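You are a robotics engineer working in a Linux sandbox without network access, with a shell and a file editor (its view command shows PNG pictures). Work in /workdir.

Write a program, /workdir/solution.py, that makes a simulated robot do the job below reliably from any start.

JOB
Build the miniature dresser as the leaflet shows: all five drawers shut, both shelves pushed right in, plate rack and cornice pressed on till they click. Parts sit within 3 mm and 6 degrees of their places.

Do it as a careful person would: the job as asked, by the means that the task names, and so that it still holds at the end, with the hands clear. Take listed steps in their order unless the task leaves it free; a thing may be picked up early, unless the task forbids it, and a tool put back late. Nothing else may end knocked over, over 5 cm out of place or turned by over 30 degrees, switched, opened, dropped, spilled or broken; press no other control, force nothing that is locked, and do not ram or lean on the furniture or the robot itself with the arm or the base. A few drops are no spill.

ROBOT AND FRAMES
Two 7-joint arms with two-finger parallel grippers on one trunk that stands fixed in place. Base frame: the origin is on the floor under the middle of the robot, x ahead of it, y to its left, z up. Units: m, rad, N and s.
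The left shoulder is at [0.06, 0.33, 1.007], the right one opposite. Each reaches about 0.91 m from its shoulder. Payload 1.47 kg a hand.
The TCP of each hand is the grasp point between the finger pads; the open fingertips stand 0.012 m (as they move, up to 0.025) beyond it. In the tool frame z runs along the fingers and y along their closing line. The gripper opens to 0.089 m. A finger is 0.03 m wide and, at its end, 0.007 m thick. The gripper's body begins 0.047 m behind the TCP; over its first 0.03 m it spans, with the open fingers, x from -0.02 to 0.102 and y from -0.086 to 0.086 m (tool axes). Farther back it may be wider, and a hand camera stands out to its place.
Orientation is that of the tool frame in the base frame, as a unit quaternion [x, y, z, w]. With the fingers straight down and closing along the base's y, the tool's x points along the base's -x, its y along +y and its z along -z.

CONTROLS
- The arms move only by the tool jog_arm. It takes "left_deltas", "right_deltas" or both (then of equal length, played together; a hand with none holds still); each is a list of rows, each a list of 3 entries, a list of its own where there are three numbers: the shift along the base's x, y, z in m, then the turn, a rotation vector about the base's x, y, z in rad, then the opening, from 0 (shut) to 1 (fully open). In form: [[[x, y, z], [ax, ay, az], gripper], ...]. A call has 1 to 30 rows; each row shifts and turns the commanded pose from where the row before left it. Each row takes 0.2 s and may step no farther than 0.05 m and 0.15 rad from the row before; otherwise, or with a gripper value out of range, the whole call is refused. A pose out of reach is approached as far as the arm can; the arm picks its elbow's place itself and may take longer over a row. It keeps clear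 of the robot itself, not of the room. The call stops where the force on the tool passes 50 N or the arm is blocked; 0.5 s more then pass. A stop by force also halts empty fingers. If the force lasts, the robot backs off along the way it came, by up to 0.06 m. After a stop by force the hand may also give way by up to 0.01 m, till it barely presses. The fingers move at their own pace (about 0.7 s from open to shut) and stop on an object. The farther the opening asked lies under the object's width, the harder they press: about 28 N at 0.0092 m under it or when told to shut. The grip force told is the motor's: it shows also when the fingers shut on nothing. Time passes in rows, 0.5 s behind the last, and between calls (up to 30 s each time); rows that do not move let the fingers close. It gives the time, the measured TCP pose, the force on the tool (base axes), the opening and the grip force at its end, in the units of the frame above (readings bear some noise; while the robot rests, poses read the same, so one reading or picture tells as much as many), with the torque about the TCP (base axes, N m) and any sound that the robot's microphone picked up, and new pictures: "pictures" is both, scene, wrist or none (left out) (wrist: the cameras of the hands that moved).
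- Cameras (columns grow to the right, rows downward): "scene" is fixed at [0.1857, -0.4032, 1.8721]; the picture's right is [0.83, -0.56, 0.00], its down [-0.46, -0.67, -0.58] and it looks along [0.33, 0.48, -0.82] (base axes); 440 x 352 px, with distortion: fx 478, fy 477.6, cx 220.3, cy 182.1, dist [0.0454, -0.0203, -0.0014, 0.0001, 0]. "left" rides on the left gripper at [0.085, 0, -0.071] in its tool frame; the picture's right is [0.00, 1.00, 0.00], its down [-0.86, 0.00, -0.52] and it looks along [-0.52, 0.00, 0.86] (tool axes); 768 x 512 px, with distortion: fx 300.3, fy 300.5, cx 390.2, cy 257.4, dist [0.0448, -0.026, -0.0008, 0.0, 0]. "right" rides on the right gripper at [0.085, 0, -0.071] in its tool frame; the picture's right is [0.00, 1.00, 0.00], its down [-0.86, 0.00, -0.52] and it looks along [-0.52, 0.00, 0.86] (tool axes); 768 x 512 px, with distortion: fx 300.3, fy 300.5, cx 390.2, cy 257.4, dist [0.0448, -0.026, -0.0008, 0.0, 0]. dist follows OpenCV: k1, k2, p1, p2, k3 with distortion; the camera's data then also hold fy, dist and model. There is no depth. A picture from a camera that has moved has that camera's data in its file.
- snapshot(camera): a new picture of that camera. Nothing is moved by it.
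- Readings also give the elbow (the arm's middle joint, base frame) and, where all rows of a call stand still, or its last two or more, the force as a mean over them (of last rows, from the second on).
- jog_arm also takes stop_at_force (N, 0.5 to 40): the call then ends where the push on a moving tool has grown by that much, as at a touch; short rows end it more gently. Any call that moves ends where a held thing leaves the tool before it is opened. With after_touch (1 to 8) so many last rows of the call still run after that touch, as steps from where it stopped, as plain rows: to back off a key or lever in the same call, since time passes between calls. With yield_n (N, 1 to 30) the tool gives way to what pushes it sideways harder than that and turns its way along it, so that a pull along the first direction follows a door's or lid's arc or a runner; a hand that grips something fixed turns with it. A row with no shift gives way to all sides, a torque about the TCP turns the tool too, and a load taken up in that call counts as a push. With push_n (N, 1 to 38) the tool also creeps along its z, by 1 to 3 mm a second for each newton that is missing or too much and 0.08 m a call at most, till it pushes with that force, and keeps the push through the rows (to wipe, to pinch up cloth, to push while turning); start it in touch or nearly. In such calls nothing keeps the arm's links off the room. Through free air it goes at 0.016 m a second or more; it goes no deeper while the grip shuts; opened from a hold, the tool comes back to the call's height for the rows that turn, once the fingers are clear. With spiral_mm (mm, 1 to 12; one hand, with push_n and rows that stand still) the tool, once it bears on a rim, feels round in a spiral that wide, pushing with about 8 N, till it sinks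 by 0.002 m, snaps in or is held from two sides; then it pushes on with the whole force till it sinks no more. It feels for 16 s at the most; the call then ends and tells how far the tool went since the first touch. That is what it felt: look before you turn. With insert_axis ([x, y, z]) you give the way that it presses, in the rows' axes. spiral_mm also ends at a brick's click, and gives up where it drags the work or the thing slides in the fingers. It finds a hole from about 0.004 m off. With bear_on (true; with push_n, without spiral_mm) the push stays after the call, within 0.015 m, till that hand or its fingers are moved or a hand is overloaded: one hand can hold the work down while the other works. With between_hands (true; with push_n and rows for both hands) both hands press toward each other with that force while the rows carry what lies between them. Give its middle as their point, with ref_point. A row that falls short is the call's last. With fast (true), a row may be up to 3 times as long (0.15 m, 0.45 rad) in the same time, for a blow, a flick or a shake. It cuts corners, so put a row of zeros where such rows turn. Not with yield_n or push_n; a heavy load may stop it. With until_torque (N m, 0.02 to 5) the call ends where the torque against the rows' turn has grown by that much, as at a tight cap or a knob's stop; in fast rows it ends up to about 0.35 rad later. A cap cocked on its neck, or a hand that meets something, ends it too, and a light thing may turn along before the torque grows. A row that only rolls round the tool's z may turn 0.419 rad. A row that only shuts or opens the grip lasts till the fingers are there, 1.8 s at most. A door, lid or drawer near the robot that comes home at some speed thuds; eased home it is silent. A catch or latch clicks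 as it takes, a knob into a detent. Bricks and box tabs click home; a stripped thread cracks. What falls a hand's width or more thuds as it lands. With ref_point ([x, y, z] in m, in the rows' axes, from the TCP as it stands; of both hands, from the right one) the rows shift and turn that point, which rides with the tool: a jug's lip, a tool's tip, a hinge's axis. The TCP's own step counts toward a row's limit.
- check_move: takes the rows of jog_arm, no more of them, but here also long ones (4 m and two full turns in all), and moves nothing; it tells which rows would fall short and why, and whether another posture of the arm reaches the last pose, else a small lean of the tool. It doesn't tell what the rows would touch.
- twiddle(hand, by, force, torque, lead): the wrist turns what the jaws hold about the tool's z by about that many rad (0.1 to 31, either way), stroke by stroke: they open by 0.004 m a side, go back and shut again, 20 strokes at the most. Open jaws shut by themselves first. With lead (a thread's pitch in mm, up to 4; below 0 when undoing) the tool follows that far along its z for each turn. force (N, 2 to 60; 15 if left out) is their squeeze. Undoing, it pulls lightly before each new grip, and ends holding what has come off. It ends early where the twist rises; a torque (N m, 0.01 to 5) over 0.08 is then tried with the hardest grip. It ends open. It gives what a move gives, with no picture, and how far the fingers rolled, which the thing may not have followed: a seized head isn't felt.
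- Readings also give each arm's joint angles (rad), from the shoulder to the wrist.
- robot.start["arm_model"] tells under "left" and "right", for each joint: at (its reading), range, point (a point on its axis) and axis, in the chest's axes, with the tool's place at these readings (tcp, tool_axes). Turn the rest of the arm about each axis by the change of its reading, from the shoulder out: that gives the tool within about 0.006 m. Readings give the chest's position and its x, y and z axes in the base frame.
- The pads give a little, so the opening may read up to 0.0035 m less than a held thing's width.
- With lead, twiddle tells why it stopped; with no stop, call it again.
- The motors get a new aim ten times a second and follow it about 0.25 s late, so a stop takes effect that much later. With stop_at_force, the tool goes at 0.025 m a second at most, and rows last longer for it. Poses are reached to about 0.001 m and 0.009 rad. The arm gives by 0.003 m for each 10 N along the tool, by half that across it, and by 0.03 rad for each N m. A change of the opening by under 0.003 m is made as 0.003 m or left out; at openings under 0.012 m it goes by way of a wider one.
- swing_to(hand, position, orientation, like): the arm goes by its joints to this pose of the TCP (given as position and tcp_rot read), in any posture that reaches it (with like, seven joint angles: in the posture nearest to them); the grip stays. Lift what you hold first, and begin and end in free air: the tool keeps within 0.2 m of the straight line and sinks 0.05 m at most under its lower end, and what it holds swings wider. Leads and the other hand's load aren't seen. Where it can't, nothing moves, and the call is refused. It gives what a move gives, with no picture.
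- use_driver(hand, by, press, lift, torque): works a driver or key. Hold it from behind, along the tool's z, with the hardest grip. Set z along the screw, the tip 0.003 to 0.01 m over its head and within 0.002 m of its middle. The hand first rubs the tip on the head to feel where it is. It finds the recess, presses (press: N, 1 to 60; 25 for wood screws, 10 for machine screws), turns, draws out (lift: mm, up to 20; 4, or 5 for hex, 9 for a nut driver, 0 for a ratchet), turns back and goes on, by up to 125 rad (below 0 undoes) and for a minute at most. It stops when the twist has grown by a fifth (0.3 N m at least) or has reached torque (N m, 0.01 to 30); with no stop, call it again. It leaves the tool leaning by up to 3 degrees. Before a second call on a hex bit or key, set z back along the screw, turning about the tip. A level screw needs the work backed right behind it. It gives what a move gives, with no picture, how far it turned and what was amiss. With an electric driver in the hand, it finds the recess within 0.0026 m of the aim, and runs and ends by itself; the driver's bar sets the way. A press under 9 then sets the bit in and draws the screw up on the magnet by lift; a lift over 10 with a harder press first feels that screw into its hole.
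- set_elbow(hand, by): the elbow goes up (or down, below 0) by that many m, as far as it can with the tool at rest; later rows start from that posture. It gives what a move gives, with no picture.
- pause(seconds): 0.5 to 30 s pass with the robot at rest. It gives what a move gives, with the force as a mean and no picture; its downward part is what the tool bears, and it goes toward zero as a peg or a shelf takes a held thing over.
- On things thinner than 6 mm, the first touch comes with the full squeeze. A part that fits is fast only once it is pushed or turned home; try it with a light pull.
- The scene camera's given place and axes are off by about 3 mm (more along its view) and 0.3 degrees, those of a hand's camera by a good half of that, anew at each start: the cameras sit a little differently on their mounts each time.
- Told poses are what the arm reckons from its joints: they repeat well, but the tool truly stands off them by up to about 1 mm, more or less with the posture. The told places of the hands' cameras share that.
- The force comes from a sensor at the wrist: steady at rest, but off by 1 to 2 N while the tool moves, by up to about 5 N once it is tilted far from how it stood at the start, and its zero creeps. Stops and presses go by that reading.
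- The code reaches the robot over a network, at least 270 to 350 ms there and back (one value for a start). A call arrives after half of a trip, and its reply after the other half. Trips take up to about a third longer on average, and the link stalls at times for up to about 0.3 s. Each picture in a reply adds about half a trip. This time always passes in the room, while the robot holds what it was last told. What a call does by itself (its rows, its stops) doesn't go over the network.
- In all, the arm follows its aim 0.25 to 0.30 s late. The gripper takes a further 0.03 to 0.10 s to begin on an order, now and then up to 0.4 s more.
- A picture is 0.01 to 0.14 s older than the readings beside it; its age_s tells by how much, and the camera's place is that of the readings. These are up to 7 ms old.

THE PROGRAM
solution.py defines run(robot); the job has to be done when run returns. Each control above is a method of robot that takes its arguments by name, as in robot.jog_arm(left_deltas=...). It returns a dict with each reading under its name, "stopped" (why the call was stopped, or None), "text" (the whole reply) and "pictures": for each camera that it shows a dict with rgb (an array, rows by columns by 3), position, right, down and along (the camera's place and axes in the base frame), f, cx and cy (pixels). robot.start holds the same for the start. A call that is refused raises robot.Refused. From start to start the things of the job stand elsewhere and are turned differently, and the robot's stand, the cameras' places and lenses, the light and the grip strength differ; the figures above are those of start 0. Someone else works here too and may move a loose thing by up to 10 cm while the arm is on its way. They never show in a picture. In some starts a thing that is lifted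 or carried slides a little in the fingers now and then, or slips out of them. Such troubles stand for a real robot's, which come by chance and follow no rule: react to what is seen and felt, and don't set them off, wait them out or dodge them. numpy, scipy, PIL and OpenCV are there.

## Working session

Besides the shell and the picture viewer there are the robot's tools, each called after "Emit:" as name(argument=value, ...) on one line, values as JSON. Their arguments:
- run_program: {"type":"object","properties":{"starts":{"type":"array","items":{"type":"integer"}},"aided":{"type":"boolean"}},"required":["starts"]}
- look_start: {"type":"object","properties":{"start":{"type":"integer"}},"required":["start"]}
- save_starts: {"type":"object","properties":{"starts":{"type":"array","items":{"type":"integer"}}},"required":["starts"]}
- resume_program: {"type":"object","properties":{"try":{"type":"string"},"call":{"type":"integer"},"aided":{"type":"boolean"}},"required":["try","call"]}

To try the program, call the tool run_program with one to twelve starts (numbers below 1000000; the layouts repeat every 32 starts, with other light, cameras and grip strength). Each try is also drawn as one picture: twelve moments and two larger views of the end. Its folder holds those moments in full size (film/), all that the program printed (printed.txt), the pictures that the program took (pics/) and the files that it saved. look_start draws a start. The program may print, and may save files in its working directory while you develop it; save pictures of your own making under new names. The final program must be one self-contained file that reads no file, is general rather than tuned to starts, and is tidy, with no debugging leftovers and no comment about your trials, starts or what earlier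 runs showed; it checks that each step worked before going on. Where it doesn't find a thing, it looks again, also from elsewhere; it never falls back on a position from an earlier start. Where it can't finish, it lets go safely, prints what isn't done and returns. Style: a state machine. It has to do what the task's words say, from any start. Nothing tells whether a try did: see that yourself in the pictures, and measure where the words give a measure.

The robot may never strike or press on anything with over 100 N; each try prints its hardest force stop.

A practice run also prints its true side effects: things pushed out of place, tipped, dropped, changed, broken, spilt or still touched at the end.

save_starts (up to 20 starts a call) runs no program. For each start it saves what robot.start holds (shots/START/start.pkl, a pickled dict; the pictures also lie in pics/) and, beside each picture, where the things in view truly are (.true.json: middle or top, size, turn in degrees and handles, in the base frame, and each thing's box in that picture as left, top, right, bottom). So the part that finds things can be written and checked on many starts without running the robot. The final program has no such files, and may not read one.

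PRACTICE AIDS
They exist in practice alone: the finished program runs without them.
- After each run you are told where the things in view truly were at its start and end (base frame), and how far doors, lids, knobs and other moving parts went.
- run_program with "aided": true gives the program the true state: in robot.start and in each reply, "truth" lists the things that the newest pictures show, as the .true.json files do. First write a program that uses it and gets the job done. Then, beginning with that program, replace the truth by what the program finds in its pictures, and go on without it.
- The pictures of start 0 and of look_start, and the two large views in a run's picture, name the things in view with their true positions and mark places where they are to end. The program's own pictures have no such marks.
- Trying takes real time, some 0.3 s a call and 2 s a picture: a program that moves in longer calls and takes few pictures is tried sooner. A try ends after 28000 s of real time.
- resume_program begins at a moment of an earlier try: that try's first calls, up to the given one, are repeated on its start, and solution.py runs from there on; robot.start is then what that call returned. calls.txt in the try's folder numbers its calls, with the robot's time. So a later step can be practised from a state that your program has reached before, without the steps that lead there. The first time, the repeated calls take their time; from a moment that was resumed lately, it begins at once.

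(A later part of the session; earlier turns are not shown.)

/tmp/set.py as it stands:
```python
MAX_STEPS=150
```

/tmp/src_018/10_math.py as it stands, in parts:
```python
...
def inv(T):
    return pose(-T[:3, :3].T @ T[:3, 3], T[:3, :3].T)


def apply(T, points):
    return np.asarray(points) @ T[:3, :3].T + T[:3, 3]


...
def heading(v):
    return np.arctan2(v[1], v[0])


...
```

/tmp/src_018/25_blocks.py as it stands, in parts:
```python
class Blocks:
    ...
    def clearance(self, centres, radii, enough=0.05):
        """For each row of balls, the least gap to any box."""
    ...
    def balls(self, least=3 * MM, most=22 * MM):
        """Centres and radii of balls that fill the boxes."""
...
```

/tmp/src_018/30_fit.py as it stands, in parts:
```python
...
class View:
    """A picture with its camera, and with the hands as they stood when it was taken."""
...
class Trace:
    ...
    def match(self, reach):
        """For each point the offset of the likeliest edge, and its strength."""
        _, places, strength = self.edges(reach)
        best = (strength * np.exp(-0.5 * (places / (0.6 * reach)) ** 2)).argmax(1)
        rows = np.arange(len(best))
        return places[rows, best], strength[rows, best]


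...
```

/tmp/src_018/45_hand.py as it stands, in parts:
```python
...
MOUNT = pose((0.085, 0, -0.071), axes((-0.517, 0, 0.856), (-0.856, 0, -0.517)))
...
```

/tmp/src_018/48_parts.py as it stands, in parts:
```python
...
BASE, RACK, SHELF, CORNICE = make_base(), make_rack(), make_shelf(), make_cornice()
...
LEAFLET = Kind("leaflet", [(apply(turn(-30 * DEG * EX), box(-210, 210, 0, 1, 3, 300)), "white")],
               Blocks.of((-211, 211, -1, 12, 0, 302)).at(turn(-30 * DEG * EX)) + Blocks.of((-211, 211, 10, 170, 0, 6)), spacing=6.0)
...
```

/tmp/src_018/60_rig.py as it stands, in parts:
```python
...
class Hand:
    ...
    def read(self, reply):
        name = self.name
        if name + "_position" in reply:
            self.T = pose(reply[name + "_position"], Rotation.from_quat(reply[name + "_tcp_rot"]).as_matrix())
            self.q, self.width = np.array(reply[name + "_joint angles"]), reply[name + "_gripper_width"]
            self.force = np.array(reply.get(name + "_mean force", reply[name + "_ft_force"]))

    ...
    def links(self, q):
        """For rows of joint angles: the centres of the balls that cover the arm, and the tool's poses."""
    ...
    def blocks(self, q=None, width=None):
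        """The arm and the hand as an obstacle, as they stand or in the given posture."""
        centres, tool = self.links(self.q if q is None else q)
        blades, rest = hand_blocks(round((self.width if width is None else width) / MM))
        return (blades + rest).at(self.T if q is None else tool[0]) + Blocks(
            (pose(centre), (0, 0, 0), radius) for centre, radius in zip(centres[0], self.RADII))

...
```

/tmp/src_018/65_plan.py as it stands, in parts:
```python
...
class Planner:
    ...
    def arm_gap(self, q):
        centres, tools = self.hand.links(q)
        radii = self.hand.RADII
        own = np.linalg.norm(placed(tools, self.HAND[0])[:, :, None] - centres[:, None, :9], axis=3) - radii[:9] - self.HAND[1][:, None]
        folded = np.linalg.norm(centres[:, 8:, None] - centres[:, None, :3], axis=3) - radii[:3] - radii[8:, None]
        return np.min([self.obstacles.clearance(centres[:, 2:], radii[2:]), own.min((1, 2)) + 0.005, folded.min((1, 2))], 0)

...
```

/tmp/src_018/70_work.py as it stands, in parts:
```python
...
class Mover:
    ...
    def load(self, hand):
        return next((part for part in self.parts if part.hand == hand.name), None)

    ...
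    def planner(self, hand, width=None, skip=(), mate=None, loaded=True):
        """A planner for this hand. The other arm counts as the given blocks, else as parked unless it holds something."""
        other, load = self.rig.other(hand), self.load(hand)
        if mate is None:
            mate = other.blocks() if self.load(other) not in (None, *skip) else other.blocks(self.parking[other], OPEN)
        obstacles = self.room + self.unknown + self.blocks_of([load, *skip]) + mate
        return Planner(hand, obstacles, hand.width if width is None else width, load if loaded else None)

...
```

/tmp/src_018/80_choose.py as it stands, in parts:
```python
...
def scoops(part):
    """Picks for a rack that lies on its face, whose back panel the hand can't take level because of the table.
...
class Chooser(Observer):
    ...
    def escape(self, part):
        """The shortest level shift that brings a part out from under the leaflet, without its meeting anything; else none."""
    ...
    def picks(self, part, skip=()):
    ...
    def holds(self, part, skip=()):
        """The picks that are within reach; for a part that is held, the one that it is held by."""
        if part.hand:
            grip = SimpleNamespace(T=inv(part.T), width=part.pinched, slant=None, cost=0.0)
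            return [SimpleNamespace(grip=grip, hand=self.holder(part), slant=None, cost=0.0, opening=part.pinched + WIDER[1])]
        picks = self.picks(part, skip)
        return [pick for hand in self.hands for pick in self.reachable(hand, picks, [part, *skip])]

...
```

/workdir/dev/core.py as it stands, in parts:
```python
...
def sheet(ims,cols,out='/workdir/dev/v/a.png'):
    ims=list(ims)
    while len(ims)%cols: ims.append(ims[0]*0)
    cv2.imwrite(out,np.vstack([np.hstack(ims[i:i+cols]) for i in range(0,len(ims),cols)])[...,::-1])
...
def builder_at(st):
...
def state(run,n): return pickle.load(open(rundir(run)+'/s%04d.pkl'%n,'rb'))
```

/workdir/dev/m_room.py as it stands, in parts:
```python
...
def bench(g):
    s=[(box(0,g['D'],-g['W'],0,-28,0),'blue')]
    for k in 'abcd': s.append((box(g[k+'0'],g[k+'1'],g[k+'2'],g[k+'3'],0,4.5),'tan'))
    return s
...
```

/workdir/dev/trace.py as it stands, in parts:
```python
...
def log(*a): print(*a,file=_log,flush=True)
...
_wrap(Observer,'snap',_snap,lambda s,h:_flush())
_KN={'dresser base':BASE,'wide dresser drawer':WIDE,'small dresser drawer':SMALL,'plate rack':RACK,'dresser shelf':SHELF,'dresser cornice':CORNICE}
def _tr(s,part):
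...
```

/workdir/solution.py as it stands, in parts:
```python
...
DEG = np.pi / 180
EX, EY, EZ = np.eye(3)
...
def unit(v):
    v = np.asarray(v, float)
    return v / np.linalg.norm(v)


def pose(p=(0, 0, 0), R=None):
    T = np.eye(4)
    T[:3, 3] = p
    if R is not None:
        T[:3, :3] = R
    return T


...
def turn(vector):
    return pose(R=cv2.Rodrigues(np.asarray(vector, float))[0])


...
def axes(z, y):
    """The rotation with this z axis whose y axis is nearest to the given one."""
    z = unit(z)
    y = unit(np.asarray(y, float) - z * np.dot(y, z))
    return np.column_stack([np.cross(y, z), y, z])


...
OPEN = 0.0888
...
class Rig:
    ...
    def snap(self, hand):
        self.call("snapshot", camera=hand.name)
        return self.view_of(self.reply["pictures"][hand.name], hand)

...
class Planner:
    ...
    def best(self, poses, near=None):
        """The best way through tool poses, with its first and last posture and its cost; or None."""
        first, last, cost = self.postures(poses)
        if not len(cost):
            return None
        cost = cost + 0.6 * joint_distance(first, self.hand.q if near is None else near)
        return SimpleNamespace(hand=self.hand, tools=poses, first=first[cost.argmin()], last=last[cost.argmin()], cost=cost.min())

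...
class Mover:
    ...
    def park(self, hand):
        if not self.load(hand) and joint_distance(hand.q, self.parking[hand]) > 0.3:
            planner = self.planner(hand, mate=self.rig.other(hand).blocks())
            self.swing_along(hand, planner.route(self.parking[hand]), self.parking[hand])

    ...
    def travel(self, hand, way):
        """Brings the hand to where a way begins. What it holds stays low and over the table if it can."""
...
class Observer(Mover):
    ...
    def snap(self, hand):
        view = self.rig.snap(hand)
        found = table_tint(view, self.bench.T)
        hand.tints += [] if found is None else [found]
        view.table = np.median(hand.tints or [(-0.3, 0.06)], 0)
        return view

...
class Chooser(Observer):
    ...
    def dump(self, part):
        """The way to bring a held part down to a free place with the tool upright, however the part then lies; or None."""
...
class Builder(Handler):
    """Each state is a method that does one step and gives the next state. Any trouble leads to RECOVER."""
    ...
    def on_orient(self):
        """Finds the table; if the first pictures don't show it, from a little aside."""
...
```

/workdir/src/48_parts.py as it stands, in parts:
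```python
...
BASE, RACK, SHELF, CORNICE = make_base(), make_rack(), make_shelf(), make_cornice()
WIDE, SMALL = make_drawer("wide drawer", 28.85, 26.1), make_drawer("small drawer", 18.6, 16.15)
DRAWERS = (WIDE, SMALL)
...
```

```bash
cd /workdir; grep -n "TROUBLE\|LOSE\|found \|STOP \|Not done\|^GIVE\| move \|gauge\|refused\|closed" runs/018_start8/log.txt | sed -E 's/small drawer/sm/g; s/wide drawer/wi/g; s/plate rack/rack/g; s/  +/ /g' | awk '/move rack/{f=1} f' | grep -v "STOP  \[" | cut -c1-230 | head -70
```

```text
227: move rack r c7.2 pick 1,3,5.5,3.14,0.96 g[-31. 12. 109.] o40 -> l 1,28,4.19,3.14 g[39. 0. 97.] at [ 0.6 -0.07 0.91] slot left 0 o44
230: TROUBLE the right hand didn't get hold of the rack call 293 v 64
235: move rack r c7.3 pick 1,3,5.5,0,0.96 g[-31. 12. 109.] o40 -> l 1,28,4.19,3.14 g[39. 0. 97.] at [0.6 0. 0.89] slot left 0 o44
239: move rack r c7.0 pick 1,3,5.5,0,0.79 g[-15. 12. 108.] o29 -> l 1,28,4.19,0 g[39. 0. 97.] at [0.54 0.22 0.9 ] slot left 0 o44
243: move rack r c7.2 pick 1,3,5.5,0,0.96 g[-15. 12. 108.] o42 -> l 1,28,4.19,0 g[39. 0. 97.] at [0.54 0.22 0.9 ] slot left 0 o44
245: TROUBLE the right hand didn't get hold of the rack call 309 v 67
250: move rack r c8.5 pick 1,3,5.24,0,0.79 g[-24. 12. 110.] o28 -> l 1,28,3.93,3.14 g[43. 0. 96.] at [0.58 0.23 0.88] slot left 0 o44
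254: move rack r c8.6 pick 1,3,5.24,3.14,0.79 g[-24. 12. 110.] o28 -> l 1,28,3.93,3.14 g[43. 0. 96.] at [0.54 0.2 0.88] slot left 0 o44
256: closed 13.5 (3.0..18.2) [-0.19 0.23 3.98]
259: move rack r c2.9 pick - g[-23. 13. 109.] o13 -> l 1,28,3.93,3.14 g[43. 0. 96.] at [0.6 0.2 0.88] slot left 0 o44
262: closed 28.1 (28.0..28.0) [ 0.31 -0.01 -0.16]
266: move rack l c2.4 pick - g[43. 0. 97.] o38 slot left 0 o44
267: TROUBLE the robot refused a move (it found no way there; nothing moved) call 348 v 73
268: refused right [2.15, -0.65, 0.19, 1.76, -1.48, 2.63, 0.62] [0.75, -1.63, 0.93, 1.63, -1.29, 1.7, 2.3] [1.42, 0.74, -0.87, 1.47, -0.24, 1.22, -1.39] armgap [24. 32. 40. 48. 50. 50. 50. 50. 50.] handgap [80. 80. 80. 80. 80. 80.
269: TROUBLE the robot refused a move (it found no way there; nothing moved) call 349 v 73
270: refused right [2.53, -0.09, 0.07, 2.16, -1.01, 2.57, 2.38] [2.2, 0.94, -0.85, 2.01, -0.18, 1.27, 1.67] [1.42, 0.74, -0.87, 1.47, -0.24, 1.22, -1.39] armgap [24. 39. 50. 50. 50. 50. 50. 50. 50.] handgap [80. 80. 80. 75. 80. 80
271: TROUBLE the robot refused a move (it found no way there; nothing moved) call 349 v 73
272: refused right [2.53, -0.09, 0.07, 2.16, -1.01, 2.57, 2.38] [2.39, 0.54, -0.53, 2.09, -0.43, 1.91, 2.41] [1.42, 0.74, -0.87, 1.47, -0.24, 1.22, -1.39] armgap [24. 33. 40. 45. 50. 50. 50. 50. 50.] handgap [80. 80. 80. 80. 80. 8
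289: gauge v77 rack 1.0
292: move shelf r c2.3 pick 1,24,4.71,3.14 g[-11. 12. 22.] o40 -> l 2,11,1.57,0 g[ 31. -19. 6.] at [ 0.59 -0.15 0.88] slot left 0 o27
293: call 367 swing_to STOP stopped (right hand): the arm was blocked (hand on the robot's body); the commanded pose is now the measured one [] {} [([0.6, 0.0, -0.9], 88.4), ([-0.1, 0.5, 0.4], 12.9)]
294: TROUBLE the right arm was stopped (stopped (right hand): the arm was blocked (hand on the robot's body); the commanded pose is now the ) call 367 v 77
298: move shelf r c2.2 pick 1,24,4.71,3.14 g[-11. 12. 22.] o40 -> l 2,11,1.57,0 g[ 31. -19. 6.] at [ 0.58 -0.15 0.88] slot left 0 o27
299: call 368 swing_to STOP stopped (right hand): the arm was blocked (hand on the robot's body); the commanded pose is now the measured one [] {} [([0.2, -0.1, -0.7], 88.4), ([-0.1, -0.4, 0.6], 12.9)]
300: TROUBLE the right arm was stopped (stopped (right hand): the arm was blocked (hand on the robot's body); the commanded pose is now the ) call 368 v 77
304: move shelf r c2.2 pick 1,24,4.71,3.14 g[-11. 12. 22.] o40 -> l 2,11,1.57,0 g[ 31. -19. 6.] at [ 0.58 -0.15 0.88] slot left 0 o27
307: closed 24.4 (24.3..24.3) [0.22 0.4 0.58]
310: move shelf r c1.3 pick - g[-11. 12. 23.] o34 -> l 2,11,1.57,0 g[ 31. -19. 6.] at [ 0.64 -0.15 0.88] slot left 0 o27
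313: closed 10.9 (11.0..11.0) [ 0.46 -0.45 -0.11]
317: move shelf l c0.3 pick - g[ 32. -18. 5.] o21 slot left 0 o27
318: TROUBLE the robot refused a move (it found no way there; nothing moved) call 393 v 82
319: refused left [1.96, 1.42, -1.03, 2.08, -2.28, 0.99, -1.53] [2.01, 1.42, -1.05, 2.29, -2.26, 1.41, -1.17] [1.96, -1.47, -1.56, 2.02, -1.15, 0.78, 2.51] armgap [50. 50. 50. 50. 50. 50. 50. 50. 50.] handgap [80. 80. 80. 80. 80. 
323: move shelf l c0.1 pick - g[ 32. -18. 5.] o21 slot left 0 o27
324: TROUBLE the robot refused a move (it found no way there; nothing moved) call 396 v 82
325: refused left [1.95, 1.39, -0.86, 2.73, -2.3, 1.26, -0.75] [2.07, 1.49, -1.06, 2.56, -2.59, 1.17, -0.37] [1.96, -1.46, -1.56, 2.02, -1.15, 0.78, 2.51] armgap [48. 50. 50. 50. 50. 50. 50. 50. 50.] handgap [80. 80. 80. 80. 80. 8
329: move shelf l c0.3 pick - g[ 32. -18. 5.] o21 slot left 0 o27
335: closed 28.1 (28.0..28.0) [-0.39 0.25 0.49]
353: gauge v89 lower shelf 1.1
356: move shelf r c3.4 pick 1,24,4.71,3.14 g[-11. 12. 22.] o40 -> l 2,11,1.57,0 g[ 31. -19. 6.] at [ 0.58 -0.15 0.88] slot left 6 o21
358: closed 24.4 (24.3..24.3) [-0.14 0.64 0.54]
361: move shelf r c2.5 pick - g[-11. 12. 23.] o34 -> l 2,11,1.57,0 g[ 31. -19. 6.] at [ 0.64 -0.15 0.88] slot left 6 o21
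364: closed 10.9 (11.0..11.0) [ 0.32 -0.29 -0.01]
368: move shelf l c1.7 pick - g[ 31. -19. 5.] o21 slot left 0 o21
369: TROUBLE the robot refused a move (it found no way there; nothing moved) call 446 v 94
370: refused left [1.69, 1.42, -1.09, 1.58, -1.93, 0.59, -2.21] [2.1, 1.57, -1.13, 2.15, -2.25, 1.14, -1.26] [0.02, 0.28, 0.05, 2.02, 1.13, 0.78, 1.05] armgap [50. 50. 50. 50. 50. 50. 50. 50. 50.] handgap [26. 24. 27. 32. 40. 50. 
374: move shelf l c1.7 pick - g[ 31. -19. 5.] o21 slot left 0 o21
375: TROUBLE the robot refused a move (it found no way there; nothing moved) call 448 v 94
376: refused left [1.49, 0.9, -0.6, 2.25, -2.74, 1.62, -1.32] [2.15, 1.66, -1.08, 2.19, -2.34, 1.08, -0.66] [0.02, 0.28, 0.05, 2.02, 1.13, 0.78, 1.05] armgap [50. 50. 50. 50. 50. 50. 50. 50. 50.] handgap [80. 80. 80. 80. 80. 80. 8
380: move shelf l c1.8 pick - g[ 31. -19. 5.] o21 slot left 0 o21
381: TROUBLE the robot refused a move (it found no way there; nothing moved) call 451 v 94
382: refused left [1.51, 1.03, -0.88, 2.67, -2.62, 1.52, -0.29] [2.11, 1.51, -1.14, 2.6, -2.67, 1.15, -0.3] [0.02, 0.28, 0.05, 2.02, 1.13, 0.78, 1.05] armgap [50. 50. 50. 50. 50. 50. 50. 50. 50.] handgap [80. 80. 80. 80. 80. 80. 8
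387: LOSE shelf (0.615 0.336 0.757 y-135 t90) v 94
391: found [('shelf', '(0.621 0.329 0.733 y-135 t160)', 16)]
394: move shelf l c4.2 pick 1,27,0,1 g[-12. 4. -15.] o43 -> r 2,11,2.09,0 g[ 36. -16. 6.] at [0.59 0.17 0.88] slot left 6 o21
401: move shelf l c4.3 pick 1,27,0,1 g[-12. 4. -15.] o43 -> r 2,11,2.09,0 g[ 36. -16. 6.] at [0.59 0.17 0.88] slot left 6 o21
404: call 478 jog_arm STOP stopped in row 2 (left hand): the held thing left the tool; the commanded pose is now the measured one [] {} [([-0.4, -1.1, 9.2], 0.0), ([-0.0, 0.5, 0.4], 34.3)]
405: TROUBLE the left hand didn't get hold of the shelf call 478 v 99
409: move shelf l c4.3 pick 1,27,0,-1 g[-12. 4. -15.] o43 -> r 2,11,2.09,0 g[ 36. -16. 6.] at [0.59 0.17 0.88] slot left 6 o21
414: move shelf NONE
415: LOSE shelf (0.629 0.326 0.739 y-135 t159) v 100
416: TROUBLE no hand can take the shelf call 482 v 100
421: found [('shelf', '(0.620 0.332 0.733 y-135 t160)', 22)]
424: move shelf l c4.2 pick 1,27,0,1 g[-12. 4. -15.] o43 -> r 2,11,2.09,0 g[ 36. -16. 6.] at [0.59 0.17 0.88] slot left 6 o21
431: move shelf NONE
432: LOSE shelf (0.632 0.327 0.740 y-138 t154) v 104
433: TROUBLE no hand can take the shelf call 494 v 104
438: found [('shelf', '(0.620 0.332 0.733 y-135 t160)', 52)]
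441: move shelf l c4.2 pick 1,27,0,1 g[-12. 4. -15.] o43 -> r 2,11,2.09,0 g[ 36. -16. 6.] at [0.59 0.17 0.88] slot left 6 o21
448: move shelf l c4.3 pick 1,27,0,1 g[-12. 4. -15.] o43 -> r 2,11,2.09,0 g[ 36. -16. 6.] at [0.59 0.17 0.88] slot left 6 o21
453: move shelf NONE
```

```bash
cd /workdir; cat > /tmp/a.py <<'E'
exec(open('/workdir/dev/core.py').read())
import re,ast
np.set_printoptions(precision=2,suppress=True,linewidth=200)
for c in (367,368):
    st=state('18/8',c); w=builder_at(st); h=w.hands[1]
    cen,tool=h.links(h.q); print(c,h.q,'tcp',h.T[:3,3],'z',h.T[:3,2],'x',h.T[:3,0],'elbow',cen[0,4],'wrist',cen[0,9],'cam',(h.T@MOUNT)[:3,3], w.planner(h).arm_gap(h.q[None]))
print(w.hands[0].arm.low,w.hands[0].arm.high)
for d in sorted(glob.glob('/workdir/runs/01[78]_*')):
    fs=sorted(glob.glob(d+'/s0*.pkl'))
    if not fs: continue
    w=builder_at(pickle.load(open(fs[0],'rb')))
    for l in open(d+'/log.txt'):
        m=re.match(r'\s+refused (\w+) (\[.*?\]) (\[.*?\]) (\[.*?\])',l)
        if m:
            h=w.hands[m[1]=='right']; a,b,o=(np.array(ast.literal_eval(m[i])) for i in (2,3,4))
            ca,ta=h.links(a); cb,tb=h.links(b)
            print(d[-10:],m[1][0],'wall %.2f'%(w.bench.T[1,3]+0.022),a,b,'el',ca[0,4],cb[0,4],'tcp',ta[0,:3,3],tb[0,:3,3])
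E
python3 /tmp/a.py | sed -E 's/ +/ /g; s/\[ /[/g; s/ \]/]/g'; grep -c "blocked" runs/01[678]*/log.txt | grep -v ":0"
```

```text
367 [2.52 -0.58 -0.25 2.06 -1.12 2.19 2.55] tcp [0.15 -0.05 1.24] z [0.87 0.04 -0.5] x [0.42 -0.61 0.68] elbow [0.16 -0.39 1.28] wrist [-0.05 -0.13 1.38] cam [0.12 -0.1 1.33] [0.05]
368 [2.51 -0.58 -0.25 2.06 -1.11 2.16 2.55] tcp [0.15 -0.04 1.24] z [0.86 0.06 -0.51] x [0.44 -0.6 0.67] elbow [0.16 -0.39 1.28] wrist [-0.05 -0.13 1.38] cam [0.12 -0.1 1.33] [0.05]
[-3.05 -2.02 -3.05 -0.05 -3.05 -1.66 -3.05] [3.05 2.06 3.05 3.16 3.05 3.11 3.05]
017_start1 l wall 0.48 [0.17 0.44 0.19 1.89 1.46 0.03 0.74] [0.16 0.47 0.5 1.76 2.54 -0.8 0.49] el [0.23 0.29 1.25] [0.23 0.28 1.25] tcp [0.7 0.16 0.9] [0.51 0.14 0.87]
017_start2 l wall 0.48 [0.17 0.85 0.64 1.5 -0.86 0.85 -2.] [0.38 0.58 -0.1 1.6 -2.15 -0.37 -0.98] el [0.3 0.26 1.17] [0.25 0.26 1.22] tcp [0.61 -0.05 0.8] [0.64 0.02 0.9]
017_start2 l wall 0.48 [0.36 0.7 0.08 1.55 -1.78 0.17 -1.44] [0.56 0.55 -0.5 1.59 -2.74 -0.52 -0.85] el [0.27 0.25 1.2] [0.24 0.25 1.23] tcp [0.72 -0.01 0.88] [0.64 0.21 0.89]
017_start5 r wall 0.53 [2.09 -1.14 -1.33 2.12 -1. 0.94 0.01] [2.27 -1.62 -1.79 1.99 0.51 0.4 1.97] el [0.23 -0.53 1.14] [0.29 -0.52 0.98] tcp [0.52 -0.07 1.01] [0.59 -0.01 0.88]
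017_start7 l wall 0.53 [0.01 0.75 0.28 1.48 -0.3 0.65 -0.51] [0.44 1.22 -0.03 0.56 0.03 1.36 2.78] el [0.3 0.31 1.19] [0.33 0.21 1.06] tcp [0.74 0.17 0.83] [0.71 0.03 0.82]
018_start1 l wall 0.48 [1.9 1.22 -1.12 1.92 -2.69 0.64 -1.25] [2.22 1.55 -1.16 2.39 -2.69 1.06 -0.26] el [0.01 0.05 1.09] [-0.08 0.07 0.99] tcp [0.53 -0.16 0.85] [0.47 -0.07 0.85]
18_start10 l wall 0.53 [1.58 0.85 -0.48 2.59 1.97 0.2 -2.13] [2.33 0.94 -0.94 2.56 1.31 -0.72 -2.48] el [0.08 0.08 1.17] [-0.08 0.12 1.15] tcp [0.28 0.22 0.61] [0.39 -0.01 0.92]
18_start13 l wall 0.48 [1.5 1.53 -1.94 1.83 -3.04 1.66 -1.51] [1.45 1.08 -1.24 2.3 -2.51 1.92 -1.86] el [0.13 0.04 1.04] [0.14 0.07 1.13] tcp [0.57 -0.14 1.24] [0.6 0.13 1.13]
18_start13 l wall 0.48 [1.94 1.44 -1.88 2. -2.46 0.57 -1.85] [2.39 1.3 -1.8 2.18 -1.88 -0.49 -2.23] el [0. 0.04 1.06] [-0.11 0.1 1.1] tcp [0.57 -0.01 1.26] [0.4 -0.07 0.95]
18_start17 l wall 0.58 [-0.13 1.31 -0.06 0.53 0.08 1.05 -0.05] [-0.34 1.08 0.35 0.6 -0.3 1.66 -1.91] el [0.35 0.37 1.03] [0.33 0.41 1.1] tcp [0.83 0.44 0.8] [0.71 0.48 0.89]
18_start17 l wall 0.58 [1.49 0.87 -1.17 1.61 1.44 0.53 -0.54] [1.42 0.85 -1.46 1.67 0.16 0.89 -1.91] el [0.13 0.1 1.18] [0.15 0.12 1.2] tcp [0.67 -0.08 0.99] [0.68 0.23 1.05]
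18_start17 l wall 0.58 [1.93 1.64 -1.11 2.45 -2.65 1.18 -0.25] [2.14 1.62 -1.24 2.2 -2.09 0.4 -1.66] el [0. 0.04 0.96] [-0.06 0.06 0.98] tcp [0.56 0.09 0.83] [0.53 0.02 0.84]
18_start17 l wall 0.58 [1.93 1.64 -1.12 2.45 -2.65 1.18 -0.25] [2.15 1.49 -0.91 2.57 -2.73 1.13 -0.4] el [0. 0.04 0.96] [-0.07 0.06 1.] tcp [0.56 0.09 0.84] [0.45 0.05 0.73]
018_start2 l wall 0.48 [0.4 0.63 -0.01 1.72 -1.44 -0.03 -1.35] [0.58 0.53 -0.52 1.7 -2.56 -0.78 -0.92] el [0.26 0.25 1.21] [0.23 0.25 1.24] tcp [0.67 -0.01 0.86] [0.54 0.18 0.86]
018_start2 l wall 0.48 [-0.29 0.41 0.64 2.09 2. 1.08 -1.28] [-0.17 0.5 0.45 2.56 2.96 2.02 -1.87] el [0.22 0.34 1.26] [0.24 0.34 1.24] tcp [0.59 -0.02 1.01] [0.57 0.16 1.]
18_start30 l wall 0.48 [2.05 1.3 -1.41 2.42 2.18 1.15 2.2] [2.1 1.36 -1.37 2.45 2.26 0.92 1.92] el [-0.03 0.05 1.08] [-0.04 0.05 1.06] tcp [0.46 0.01 0.78] [0.48 0.05 0.79]
18_start30 l wall 0.48 [1.48 0.47 -0.64 2.26 -0.04 0.74 0.64] [2.47 0.82 -1.03 2.36 -1.11 0.78 -0.15] el [0.11 0.16 1.25] [-0.09 0.15 1.19] tcp [0.37 0.06 0.75] [0.32 -0.05 0.83]
18_start30 l wall 0.48 [1.91 1.24 -1.04 1.96 -1.98 0.8 -2.] [2.11 1.2 -1.13 2.18 -1.9 0.98 -2.02] el [0.01 0.05 1.08] [-0.04 0.06 1.09] tcp [0.54 -0.11 0.86] [0.5 -0.07 0.94]
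18_start30 l wall 0.48 [2.02 1.19 -1. 2.07 -2.14 0.78 -1.29] [2.09 1.27 -1.06 2.08 -2.02 0.93 -1.13] el [-0.02 0.06 1.09] [-0.04 0.06 1.07] tcp [0.48 -0.13 0.83] [0.48 -0.13 0.88]
18_start30 r wall 0.48 [1.94 -1.12 -1.69 2.22 -1.11 1. -0.65] [1.6 0.23 -1.51 1.89 0.22 1.21 -0.6] el [0.2 -0.56 1.13] [0.11 -0.26 1.29] tcp [0.51 -0.22 0.81] [0.54 -0.24 1.01]
018_start4 l wall 0.48 [2.04 1.12 -1.59 2.16 1.71 1.74 2.34] [2.16 1.48 -1.87 2.45 2.16 1.16 2.28] el [-0.01 0.07 1.14] [-0.06 0.06 1.05] tcp [0.33 -0.1 0.86] [0.5 0.01 1.01]
018_start4 l wall 0.48 [2.12 1.22 -1.63 2.14 1.74 1.78 2.48] [2.27 1.52 -1.32 2.43 2.25 0.81 2.2] el [-0.04 0.07 1.11] [-0.09 0.07 1.01] tcp [0.3 -0.12 0.86] [0.46 0.03 0.78]
018_start4 l wall 0.48 [0.52 0.53 0.54 1.73 -1.11 1.42 -1.92] [0.54 0.61 0.58 1.69 -1.19 1.41 -1.9] el [0.21 0.21 1.24] [0.22 0.2 1.22] tcp [0.51 -0.01 0.91] [0.5 -0.05 0.89]
018_start4 l wall 0.48 [0.52 0.53 0.54 1.73 -1.11 1.42 -1.92] [0.87 0.53 0.14 1.71 -1. 1.25 -1.97] el [0.21 0.21 1.24] [0.18 0.18 1.23] tcp [0.51 -0.01 0.91] [0.51 -0.04 0.89]
018_start4 l wall 0.48 [0.32 0.85 0.94 1.6 -1.4 1.55 -1.73] [0.08 1.32 1.56 1.69 -1.95 2.15 -1.9] el [0.28 0.21 1.18] [0.34 0.26 1.08] tcp [0.51 -0.07 0.86] [0.51 -0.05 0.89]
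018_start4 l wall 0.48 [1.91 1.06 -0.88 2.19 -2.44 1.13 -1.1] [2.11 1.47 -1.33 2.39 -2.86 1.4 -0.01] el [0.01 0.06 1.12] [-0.05 0.05 1.02] tcp [0.47 -0.13 0.84] [0.47 -0.11 0.95]
018_start8 r wall 0.53 [2.15 -0.65 0.19 1.76 -1.48 2.63 0.62] [0.75 -1.63 0.93 1.63 -1.29 1.7 2.3] el [0.13 -0.45 1.27] [-0.18 -0.5 1.02] tcp [0.17 -0.25 1.42] [-0.3 -0.39 1.45]
018_start8 r wall 0.53 [2.53 -0.09 0.07 2.16 -1.01 2.57 2.38] [2.2 0.94 -0.85 2.01 -0.18 1.27 1.67] el [0.04 -0.32 1.3] [-0.06 -0.1 1.15] tcp [0. -0.1 1.2] [0.27 -0.02 0.78]
018_start8 r wall 0.53 [2.53 -0.09 0.07 2.16 -1.01 2.57 2.38] [2.39 0.54 -0.53 2.09 -0.43 1.91 2.41] el [0.04 -0.32 1.3] [-0.06 -0.18 1.23] tcp [0. -0.1 1.2] [0.11 -0.07 0.91]
018_start8 l wall 0.53 [1.96 1.42 -1.03 2.08 -2.28 0.99 -1.53] [2.01 1.42 -1.05 2.29 -2.26 1.41 -1.17] el [-0.01 0.04 1.02] [-0.02 0.04 1.03] tcp [0.52 -0.1 0.83] [0.49 -0.07 0.92]
018_start8 l wall 0.53 [1.95 1.39 -0.86 2.73 -2.3 1.26 -0.75] [2.07 1.49 -1.06 2.56 -2.59 1.17 -0.37] el [-0.01 0.04 1.03] [-0.04 0.05 1.] tcp [0.49 0.2 0.82] [0.51 0.07 0.84]
018_start8 l wall 0.53 [1.69 1.42 -1.09 1.58 -1.93 0.59 -2.21] [2.1 1.57 -1.13 2.15 -2.25 1.14 -1.26] el [0.07 0.03 1.03] [-0.05 0.05 0.98] tcp [0.61 -0.16 0.83] [0.49 -0.13 0.89]
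018_start8 l wall 0.53 [1.49 0.9 -0.6 2.25 -2.74 1.62 -1.32] [2.15 1.66 -1.08 2.19 -2.34 1.08 -0.66] el [0.11 0.08 1.16] [-0.06 0.06 0.96] tcp [0.49 -0.11 0.86] [0.48 -0.11 0.83]
018_start8 l wall 0.53 [1.51 1.03 -0.88 2.67 -2.62 1.52 -0.29] [2.11 1.51 -1.14 2.6 -2.67 1.15 -0.3] el [0.12 0.06 1.13] [-0.05 0.05 1.] tcp [0.53 0.21 0.83] [0.51 0.07 0.86]
runs/018_start23/log.txt:2
runs/018_start8/log.txt:4
```

View /workdir/runs/018_start8/film.png

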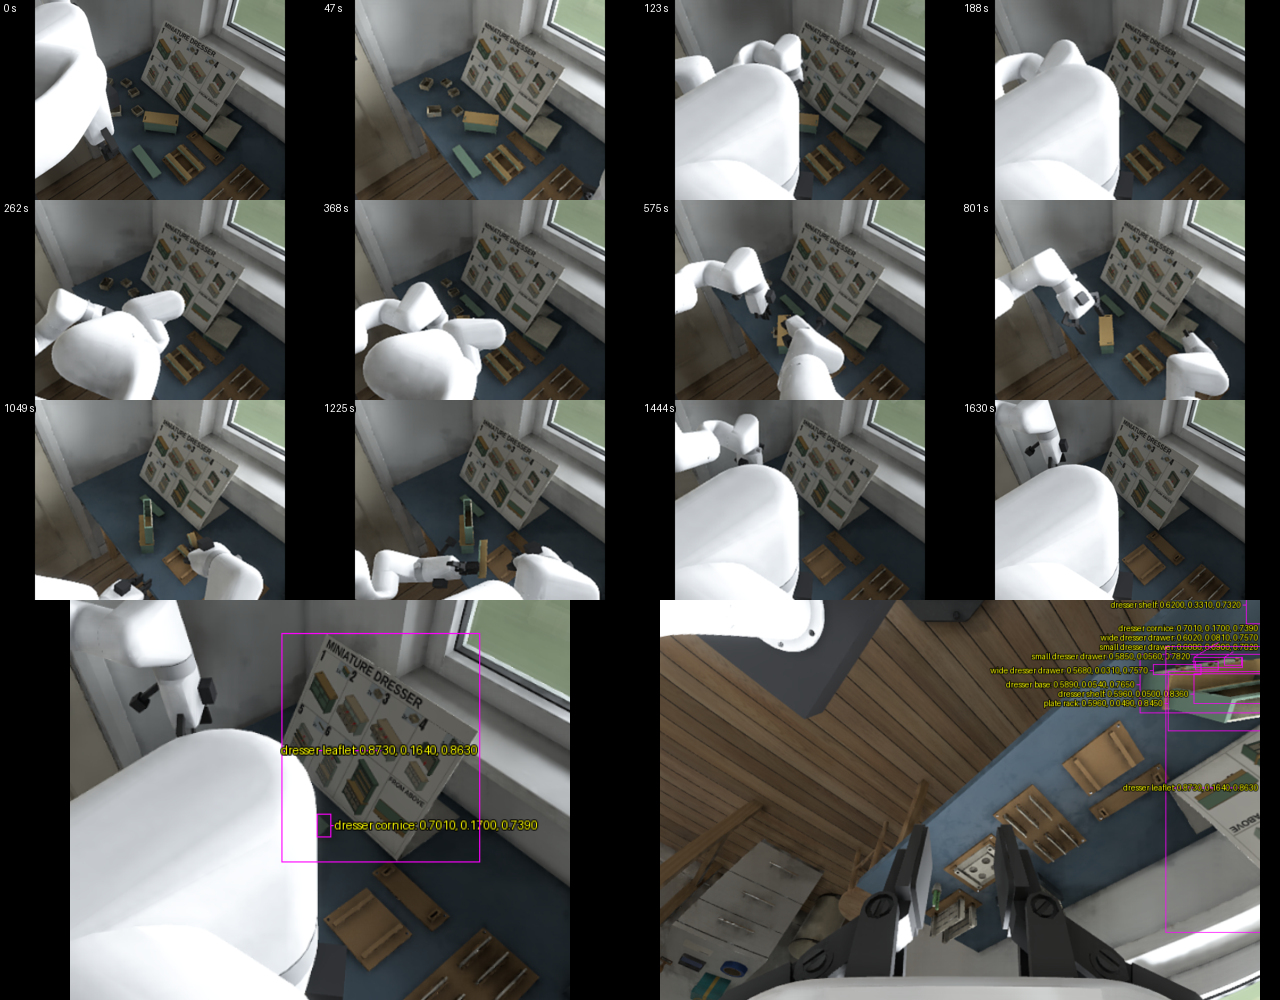

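```bash
cd /workdir; cat > /tmp/a.py <<'E'
exec(open('/workdir/dev/core.py').read())
res=[]
for f in sorted(glob.glob('/workdir/runs/01[78]_*/v*.pkl')):
    d=pickle.load(open(f,'rb')); C=d['camera']
    out=[]
    for P in ((-0.05,0,1.0),(-0.05,0,1.3)):
        p=apply(inv(C),np.array(P)); out.append(p[2]>0 and abs(p[0]/p[2])<1.2 and abs(p[1]/p[2])<0.8)
    if any(out): res.append((f,out,np.round(C[:3,3],2),np.round(C[:3,2],2)))
print(len(res))
for r in res[:40]: print(r)
E
python3 /tmp/a.py | cut -c1-150
```

```text
0
```

```bash
cd /workdir; cat dev/go.sh dev/build.sh; cp solution.py /tmp/solution_traced_018.py; cat src/[1-9]*.py > solution.py; cat >> solution.py <<'E'

def run(robot):
    import pickle
    w = Builder(robot); w.on_orient(); out = []
    for hand, side in zip(w.hands, (1, -1)):
        for eye, at in (((0.45, 0.1*side, 1.25), (-0.05, 0, 1.2)), ((0.3, 0.38*side, 1.45), (-0.05, 0, 1.25)), ((0.4, 0.2*side, 1.0), (-0.05, 0, 1.0)), ((-0.05, 0.4*side, 1.55), (-0.05, 0, 1.3))):
            ray = unit(np.subtract(at, eye)); planner = w.planner(hand, OPEN)
            ways = [planner.best([pose(eye, axes(ray, EZ)) @ turn(EZ * roll * DEG) @ inv(hand.mount)]) for roll in range(0, 360, 30)]
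            way = min(filter(None, ways), key=lambda w: w.cost, default=None)
            if not way: print('no way', eye); continue
            try: w.travel(hand, way)
            except Trouble as t: print(t); continue
            v = w.snap(hand); out.append((dict(w.rig.reply['pictures'][hand.name]), v.camera, [h.q for h in w.hands]))
        w.park(hand)
    pickle.dump(out, open('body.pkl', 'wb'))
E
```

```text
#!/bin/bash
# go.sh [resume pickle or -] [python settings] : builds the traced program
cd /workdir; : > /tmp/set.py
if [ -n "$1" ] && [ "$1" != - ]; then echo "RESUME='$(base64 -w0 $1)'" >> /tmp/set.py; fi
echo "$2" >> /tmp/set.py
dev/build.sh dev/trace.py /tmp/set.py
#!/bin/bash
# build.sh [extra files...] : concatenates the sources into solution.py
cd /workdir; cat src/*.py "$@" > solution.py; python3 -m py_compile solution.py && wc -l solution.py
```

Emit:
run_program(starts=[8], aided=true)

```text
start 8: the program ran to its end; ended at 50 s after 25 calls; force stops 0; side effects: none; picture: runs/019_start8/film.png
truly, at the start (base frame, m): dresser base middle [0.664, 0.06, 0.765], turned 133.0 degrees; small dresser drawer middle [0.697, 0.364, 0.738], turned 11.0 degrees; small dresser drawer middle [0.686, 0.292, 0.738], turned -95.0 degrees; small dresser drawer middle [0.638, 0.187, 0.738], turned 1.0 degrees; wide dresser drawer middle [0.615, 0.417, 0.743], turned -148.0 degrees; wide dresser drawer middle [0.556, 0.245, 0.743], turned -32.0 degrees; dresser shelf middle [0.601, -0.115, 0.748], turned -90.0 degrees; dresser shelf middle [0.659, -0.115, 0.748], turned -90.0 degrees; plate rack middle [0.837, -0.114, 0.746], turned 13.0 degrees; dresser cornice middle [0.525, -0.026, 0.739], turned -92.0 degrees
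truly, at the end (base frame, m): dresser base middle [0.664, 0.06, 0.765], turned 133.0 degrees; small dresser drawer middle [0.686, 0.292, 0.738], turned -95.0 degrees; small dresser drawer middle [0.638, 0.187, 0.738], turned 1.0 degrees; wide dresser drawer middle [0.556, 0.245, 0.743], turned -32.0 degrees; dresser shelf middle [0.601, -0.115, 0.748], turned -90.0 degrees; dresser shelf middle [0.659, -0.115, 0.748], turned -90.0 degrees; plate rack middle [0.837, -0.114, 0.746], turned 13.0 degrees; dresser cornice middle [0.525, -0.026, 0.739], turned -92.0 degrees; door middle [0.05, 0.572, 0.999], turned to 0.0 degrees (shut 0.0, open 100.0)
truly, parts that move: door turns from 0 (shut) to 100 (open) degrees: 0 at the start, 0 to 0 on the way, 0 at the end; door lever turns from 0 (shut) to 40 (open) degrees: -0 at the start, -0 to -0 on the way, -0 at the end
the robot refused a move (it found no way there; nothing moved)
```

```bash
cd /workdir; cat > /tmp/a.py <<'E'
exec(open('/workdir/dev/core.py').read())
D=pickle.load(open('/workdir/runs/019_start8/body.pkl','rb')); ims=[]
for i,(pic,C,q) in enumerate(D):
    im=np.ascontiguousarray(pic['rgb']).copy(); v=View(pic,C)
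    for z in np.arange(0.7,1.7,0.1):
        for (x,y),col in (((0,0),(255,0,0)),((-0.1,0),(0,255,0))):
            p=apply(inv(C),np.array([x,y,z]))
            if p[2]>0.05:
                u=p[:2]/p[2]*pic['f']+(pic['cx'],pic['cy']); cv2.circle(im,tuple(int(a) for a in u),3,col,-1)
                if x==0: cv2.putText(im,'%.1f'%z,(int(u[0])+4,int(u[1])),0,0.5,(255,255,0),1)
    cv2.putText(im,'%d %s'%(i,np.round(C[:3,3],2)),(5,20),0,0.7,(255,255,0),2)
    ims.append(cv2.resize(im,(570,380)))
sheet(ims,3)
E
python3 /tmp/a.py
```

```text
(no output)
```

View /workdir/dev/v/a.png

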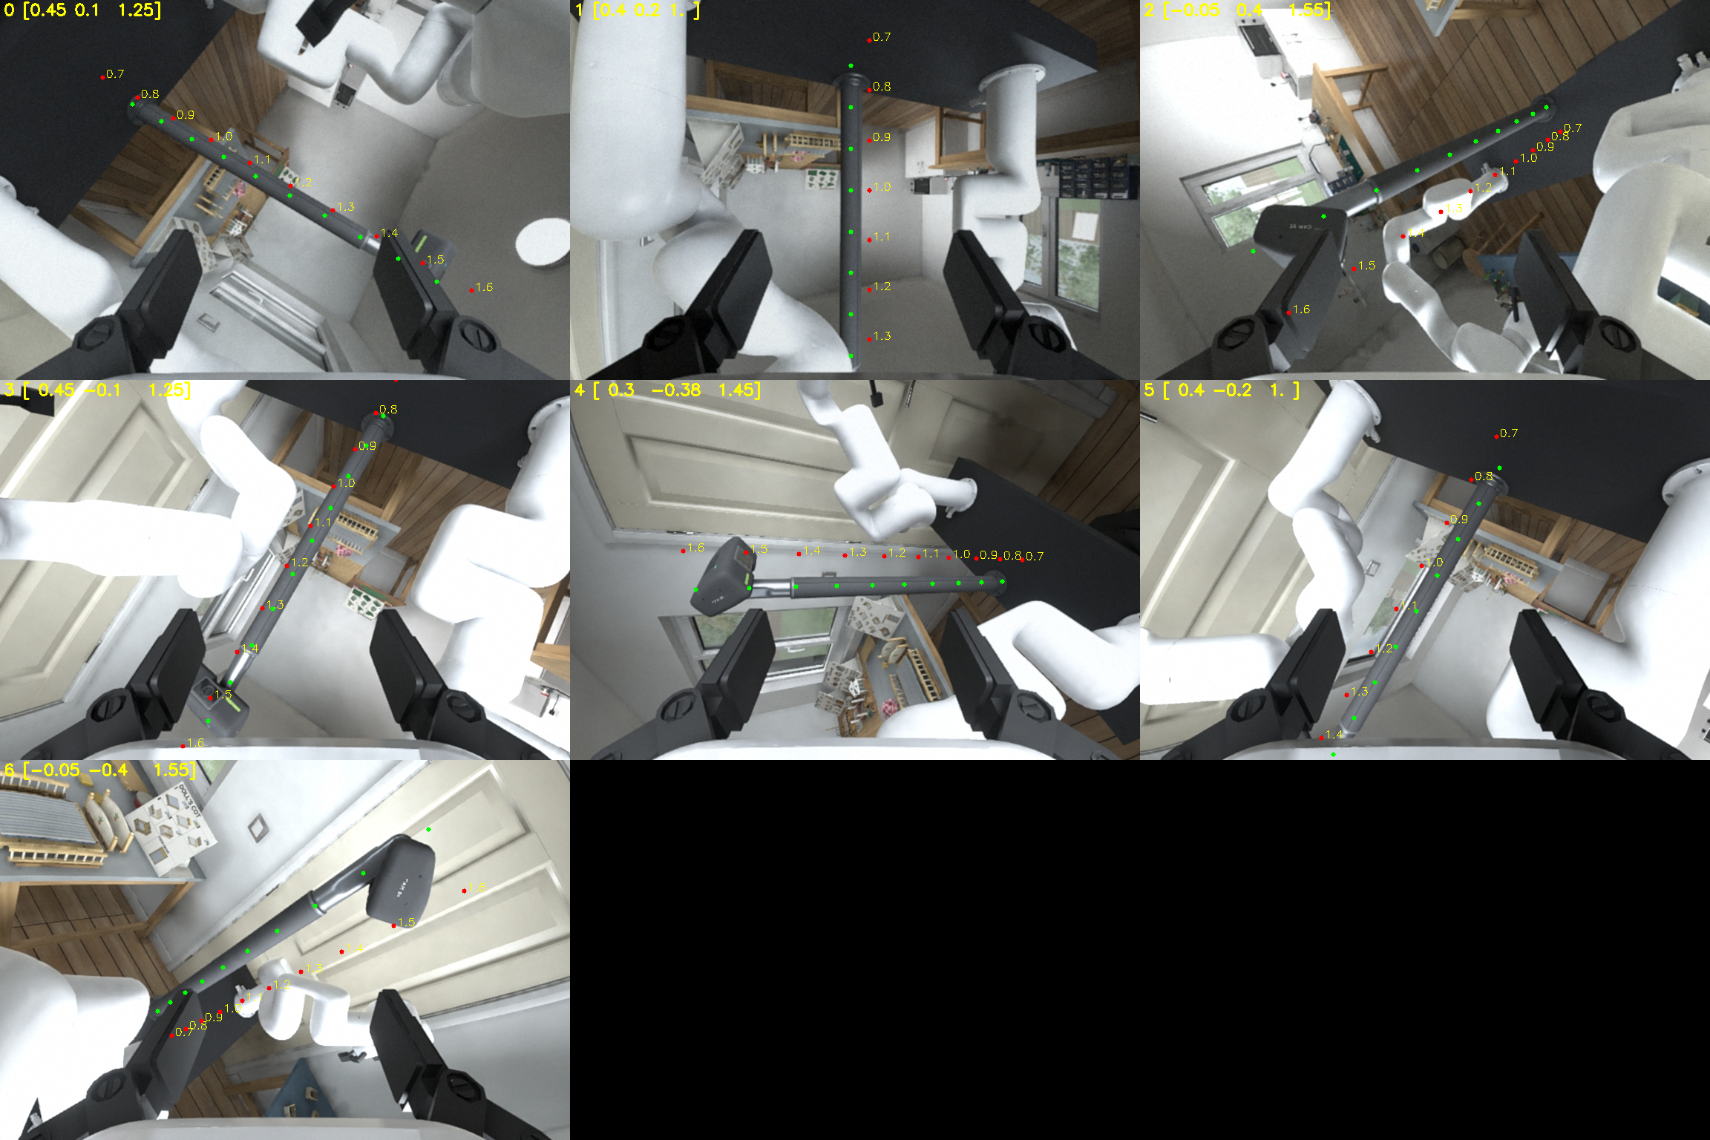

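```bash
cd /workdir; grep -n "TROUBLE\|LOSE\|found \|Not done\|^GIVE\| move " runs/018_start11/log.txt | sed -E 's/small drawer/sm/g; s/wide drawer/wi/g; s/plate rack/rack/g; s/  +/ /g' | awk '/move rack/{f=1} f' | cut -c1-200 | head -12; ls runs/018_start11/s0*.pkl | tail -22 | head -6 | tr '\n' ' '; cat > /tmp/a.py <<'E'
exec(open('/workdir/dev/core.py').read())
import re
L=open('/workdir/runs/018_start11/log.txt').read()
i=L.index('move plate rack'); c=int(re.findall(r'FETCH .* call (\d+)',L[:i])[-1]); print(c)
fs=sorted(glob.glob('/workdir/runs/018_start11/s0*.pkl')); 
for f in [f for f in fs if int(f[-8:-4])>=c-10][:4]:
    st=pickle.load(open(f,'rb')); w=builder_at(st)
    print(f[-9:],'leaflet',w.leaflet.T[:3,3],heading(w.leaflet.T[:,0])/DEG,'centre',apply(w.leaflet.T,LEAFLET.shape.centre),[ (t['centre'],t['yaw']) for t in st['truth'] if 'leaflet' in t['name'] or 'rack' in t['name']])
    r=[p for p in w.parts if p.kind is RACK]
    if r:
        r=r[0]; print(apply(r.T,r.shape.centre),r.T[:3,:3].round(2).tolist(),'escape',w.escape(r),'picks',len(w.picks(r)),'holds',len(w.holds(r)),'scoops',len(list(scoops(r))))
        print('gap leaflet',LEAFLET.blocks.at(w.leaflet.T).clearance(apply(r.T,RACK.balls[0])[None],RACK.balls[1]))
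E
python3 /tmp/a.py
```

```text
226: move rack NONE
227: LOSE rack (0.802 -0.030 0.750 y36 t94) v 65
228: TROUBLE no hand can take the rack call 290 v 65
233: found [('rack', '(0.829 -0.066 0.747 y36 t93)', 84)]
236: move rack NONE
237: LOSE rack (0.803 -0.030 0.749 y36 t93) v 67
238: TROUBLE no hand can take the rack call 294 v 67
243: found [('rack', '(0.829 -0.066 0.747 y36 t93)', 73)]
246: move rack NONE
247: LOSE rack (0.803 -0.030 0.749 y36 t93) v 69
248: TROUBLE no hand can take the rack call 298 v 69
253: found [('rack', '(0.829 -0.066 0.747 y36 t93)', 76)]
runs/018_start11/s0257.pkl runs/018_start11/s0277.pkl runs/018_start11/s0285.pkl runs/018_start11/s0290.pkl runs/018_start11/s0294.pkl runs/018_start11/s0298.pkl 290
s0285.pkl leaflet [0.7682 0.1761 0.7302] -88.57381820835033 centre [0.8444 0.178  0.8611] [([0.829, -0.066, 0.747], 36.0), ([0.866, 0.178, 0.863], -89.0)]
[ 0.8287 -0.0659  0.7469] [[0.81, 0.04, 0.59], [0.59, -0.05, -0.81], [-0.01, 1.0, -0.07]] escape [-0.   -0.06  0.  ] picks 24 holds 0 scoops 2464
gap leaflet [-0.004]
s0290.pkl leaflet [0.7682 0.1761 0.7302] -88.57381820835033 centre [0.8444 0.178  0.8611] [([0.829, -0.066, 0.747], 36.0), ([0.866, 0.178, 0.863], -89.0)]
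s0294.pkl leaflet [0.7682 0.1761 0.7302] -88.57381820835033 centre [0.8444 0.178  0.8611] [([0.829, -0.066, 0.747], 36.0), ([0.866, 0.178, 0.863], -89.0)]
s0298.pkl leaflet [0.7682 0.1761 0.7302] -88.57381820835033 centre [0.8444 0.178  0.8611] [([0.829, -0.066, 0.747], 36.0), ([0.866, 0.178, 0.863], -89.0)]
```

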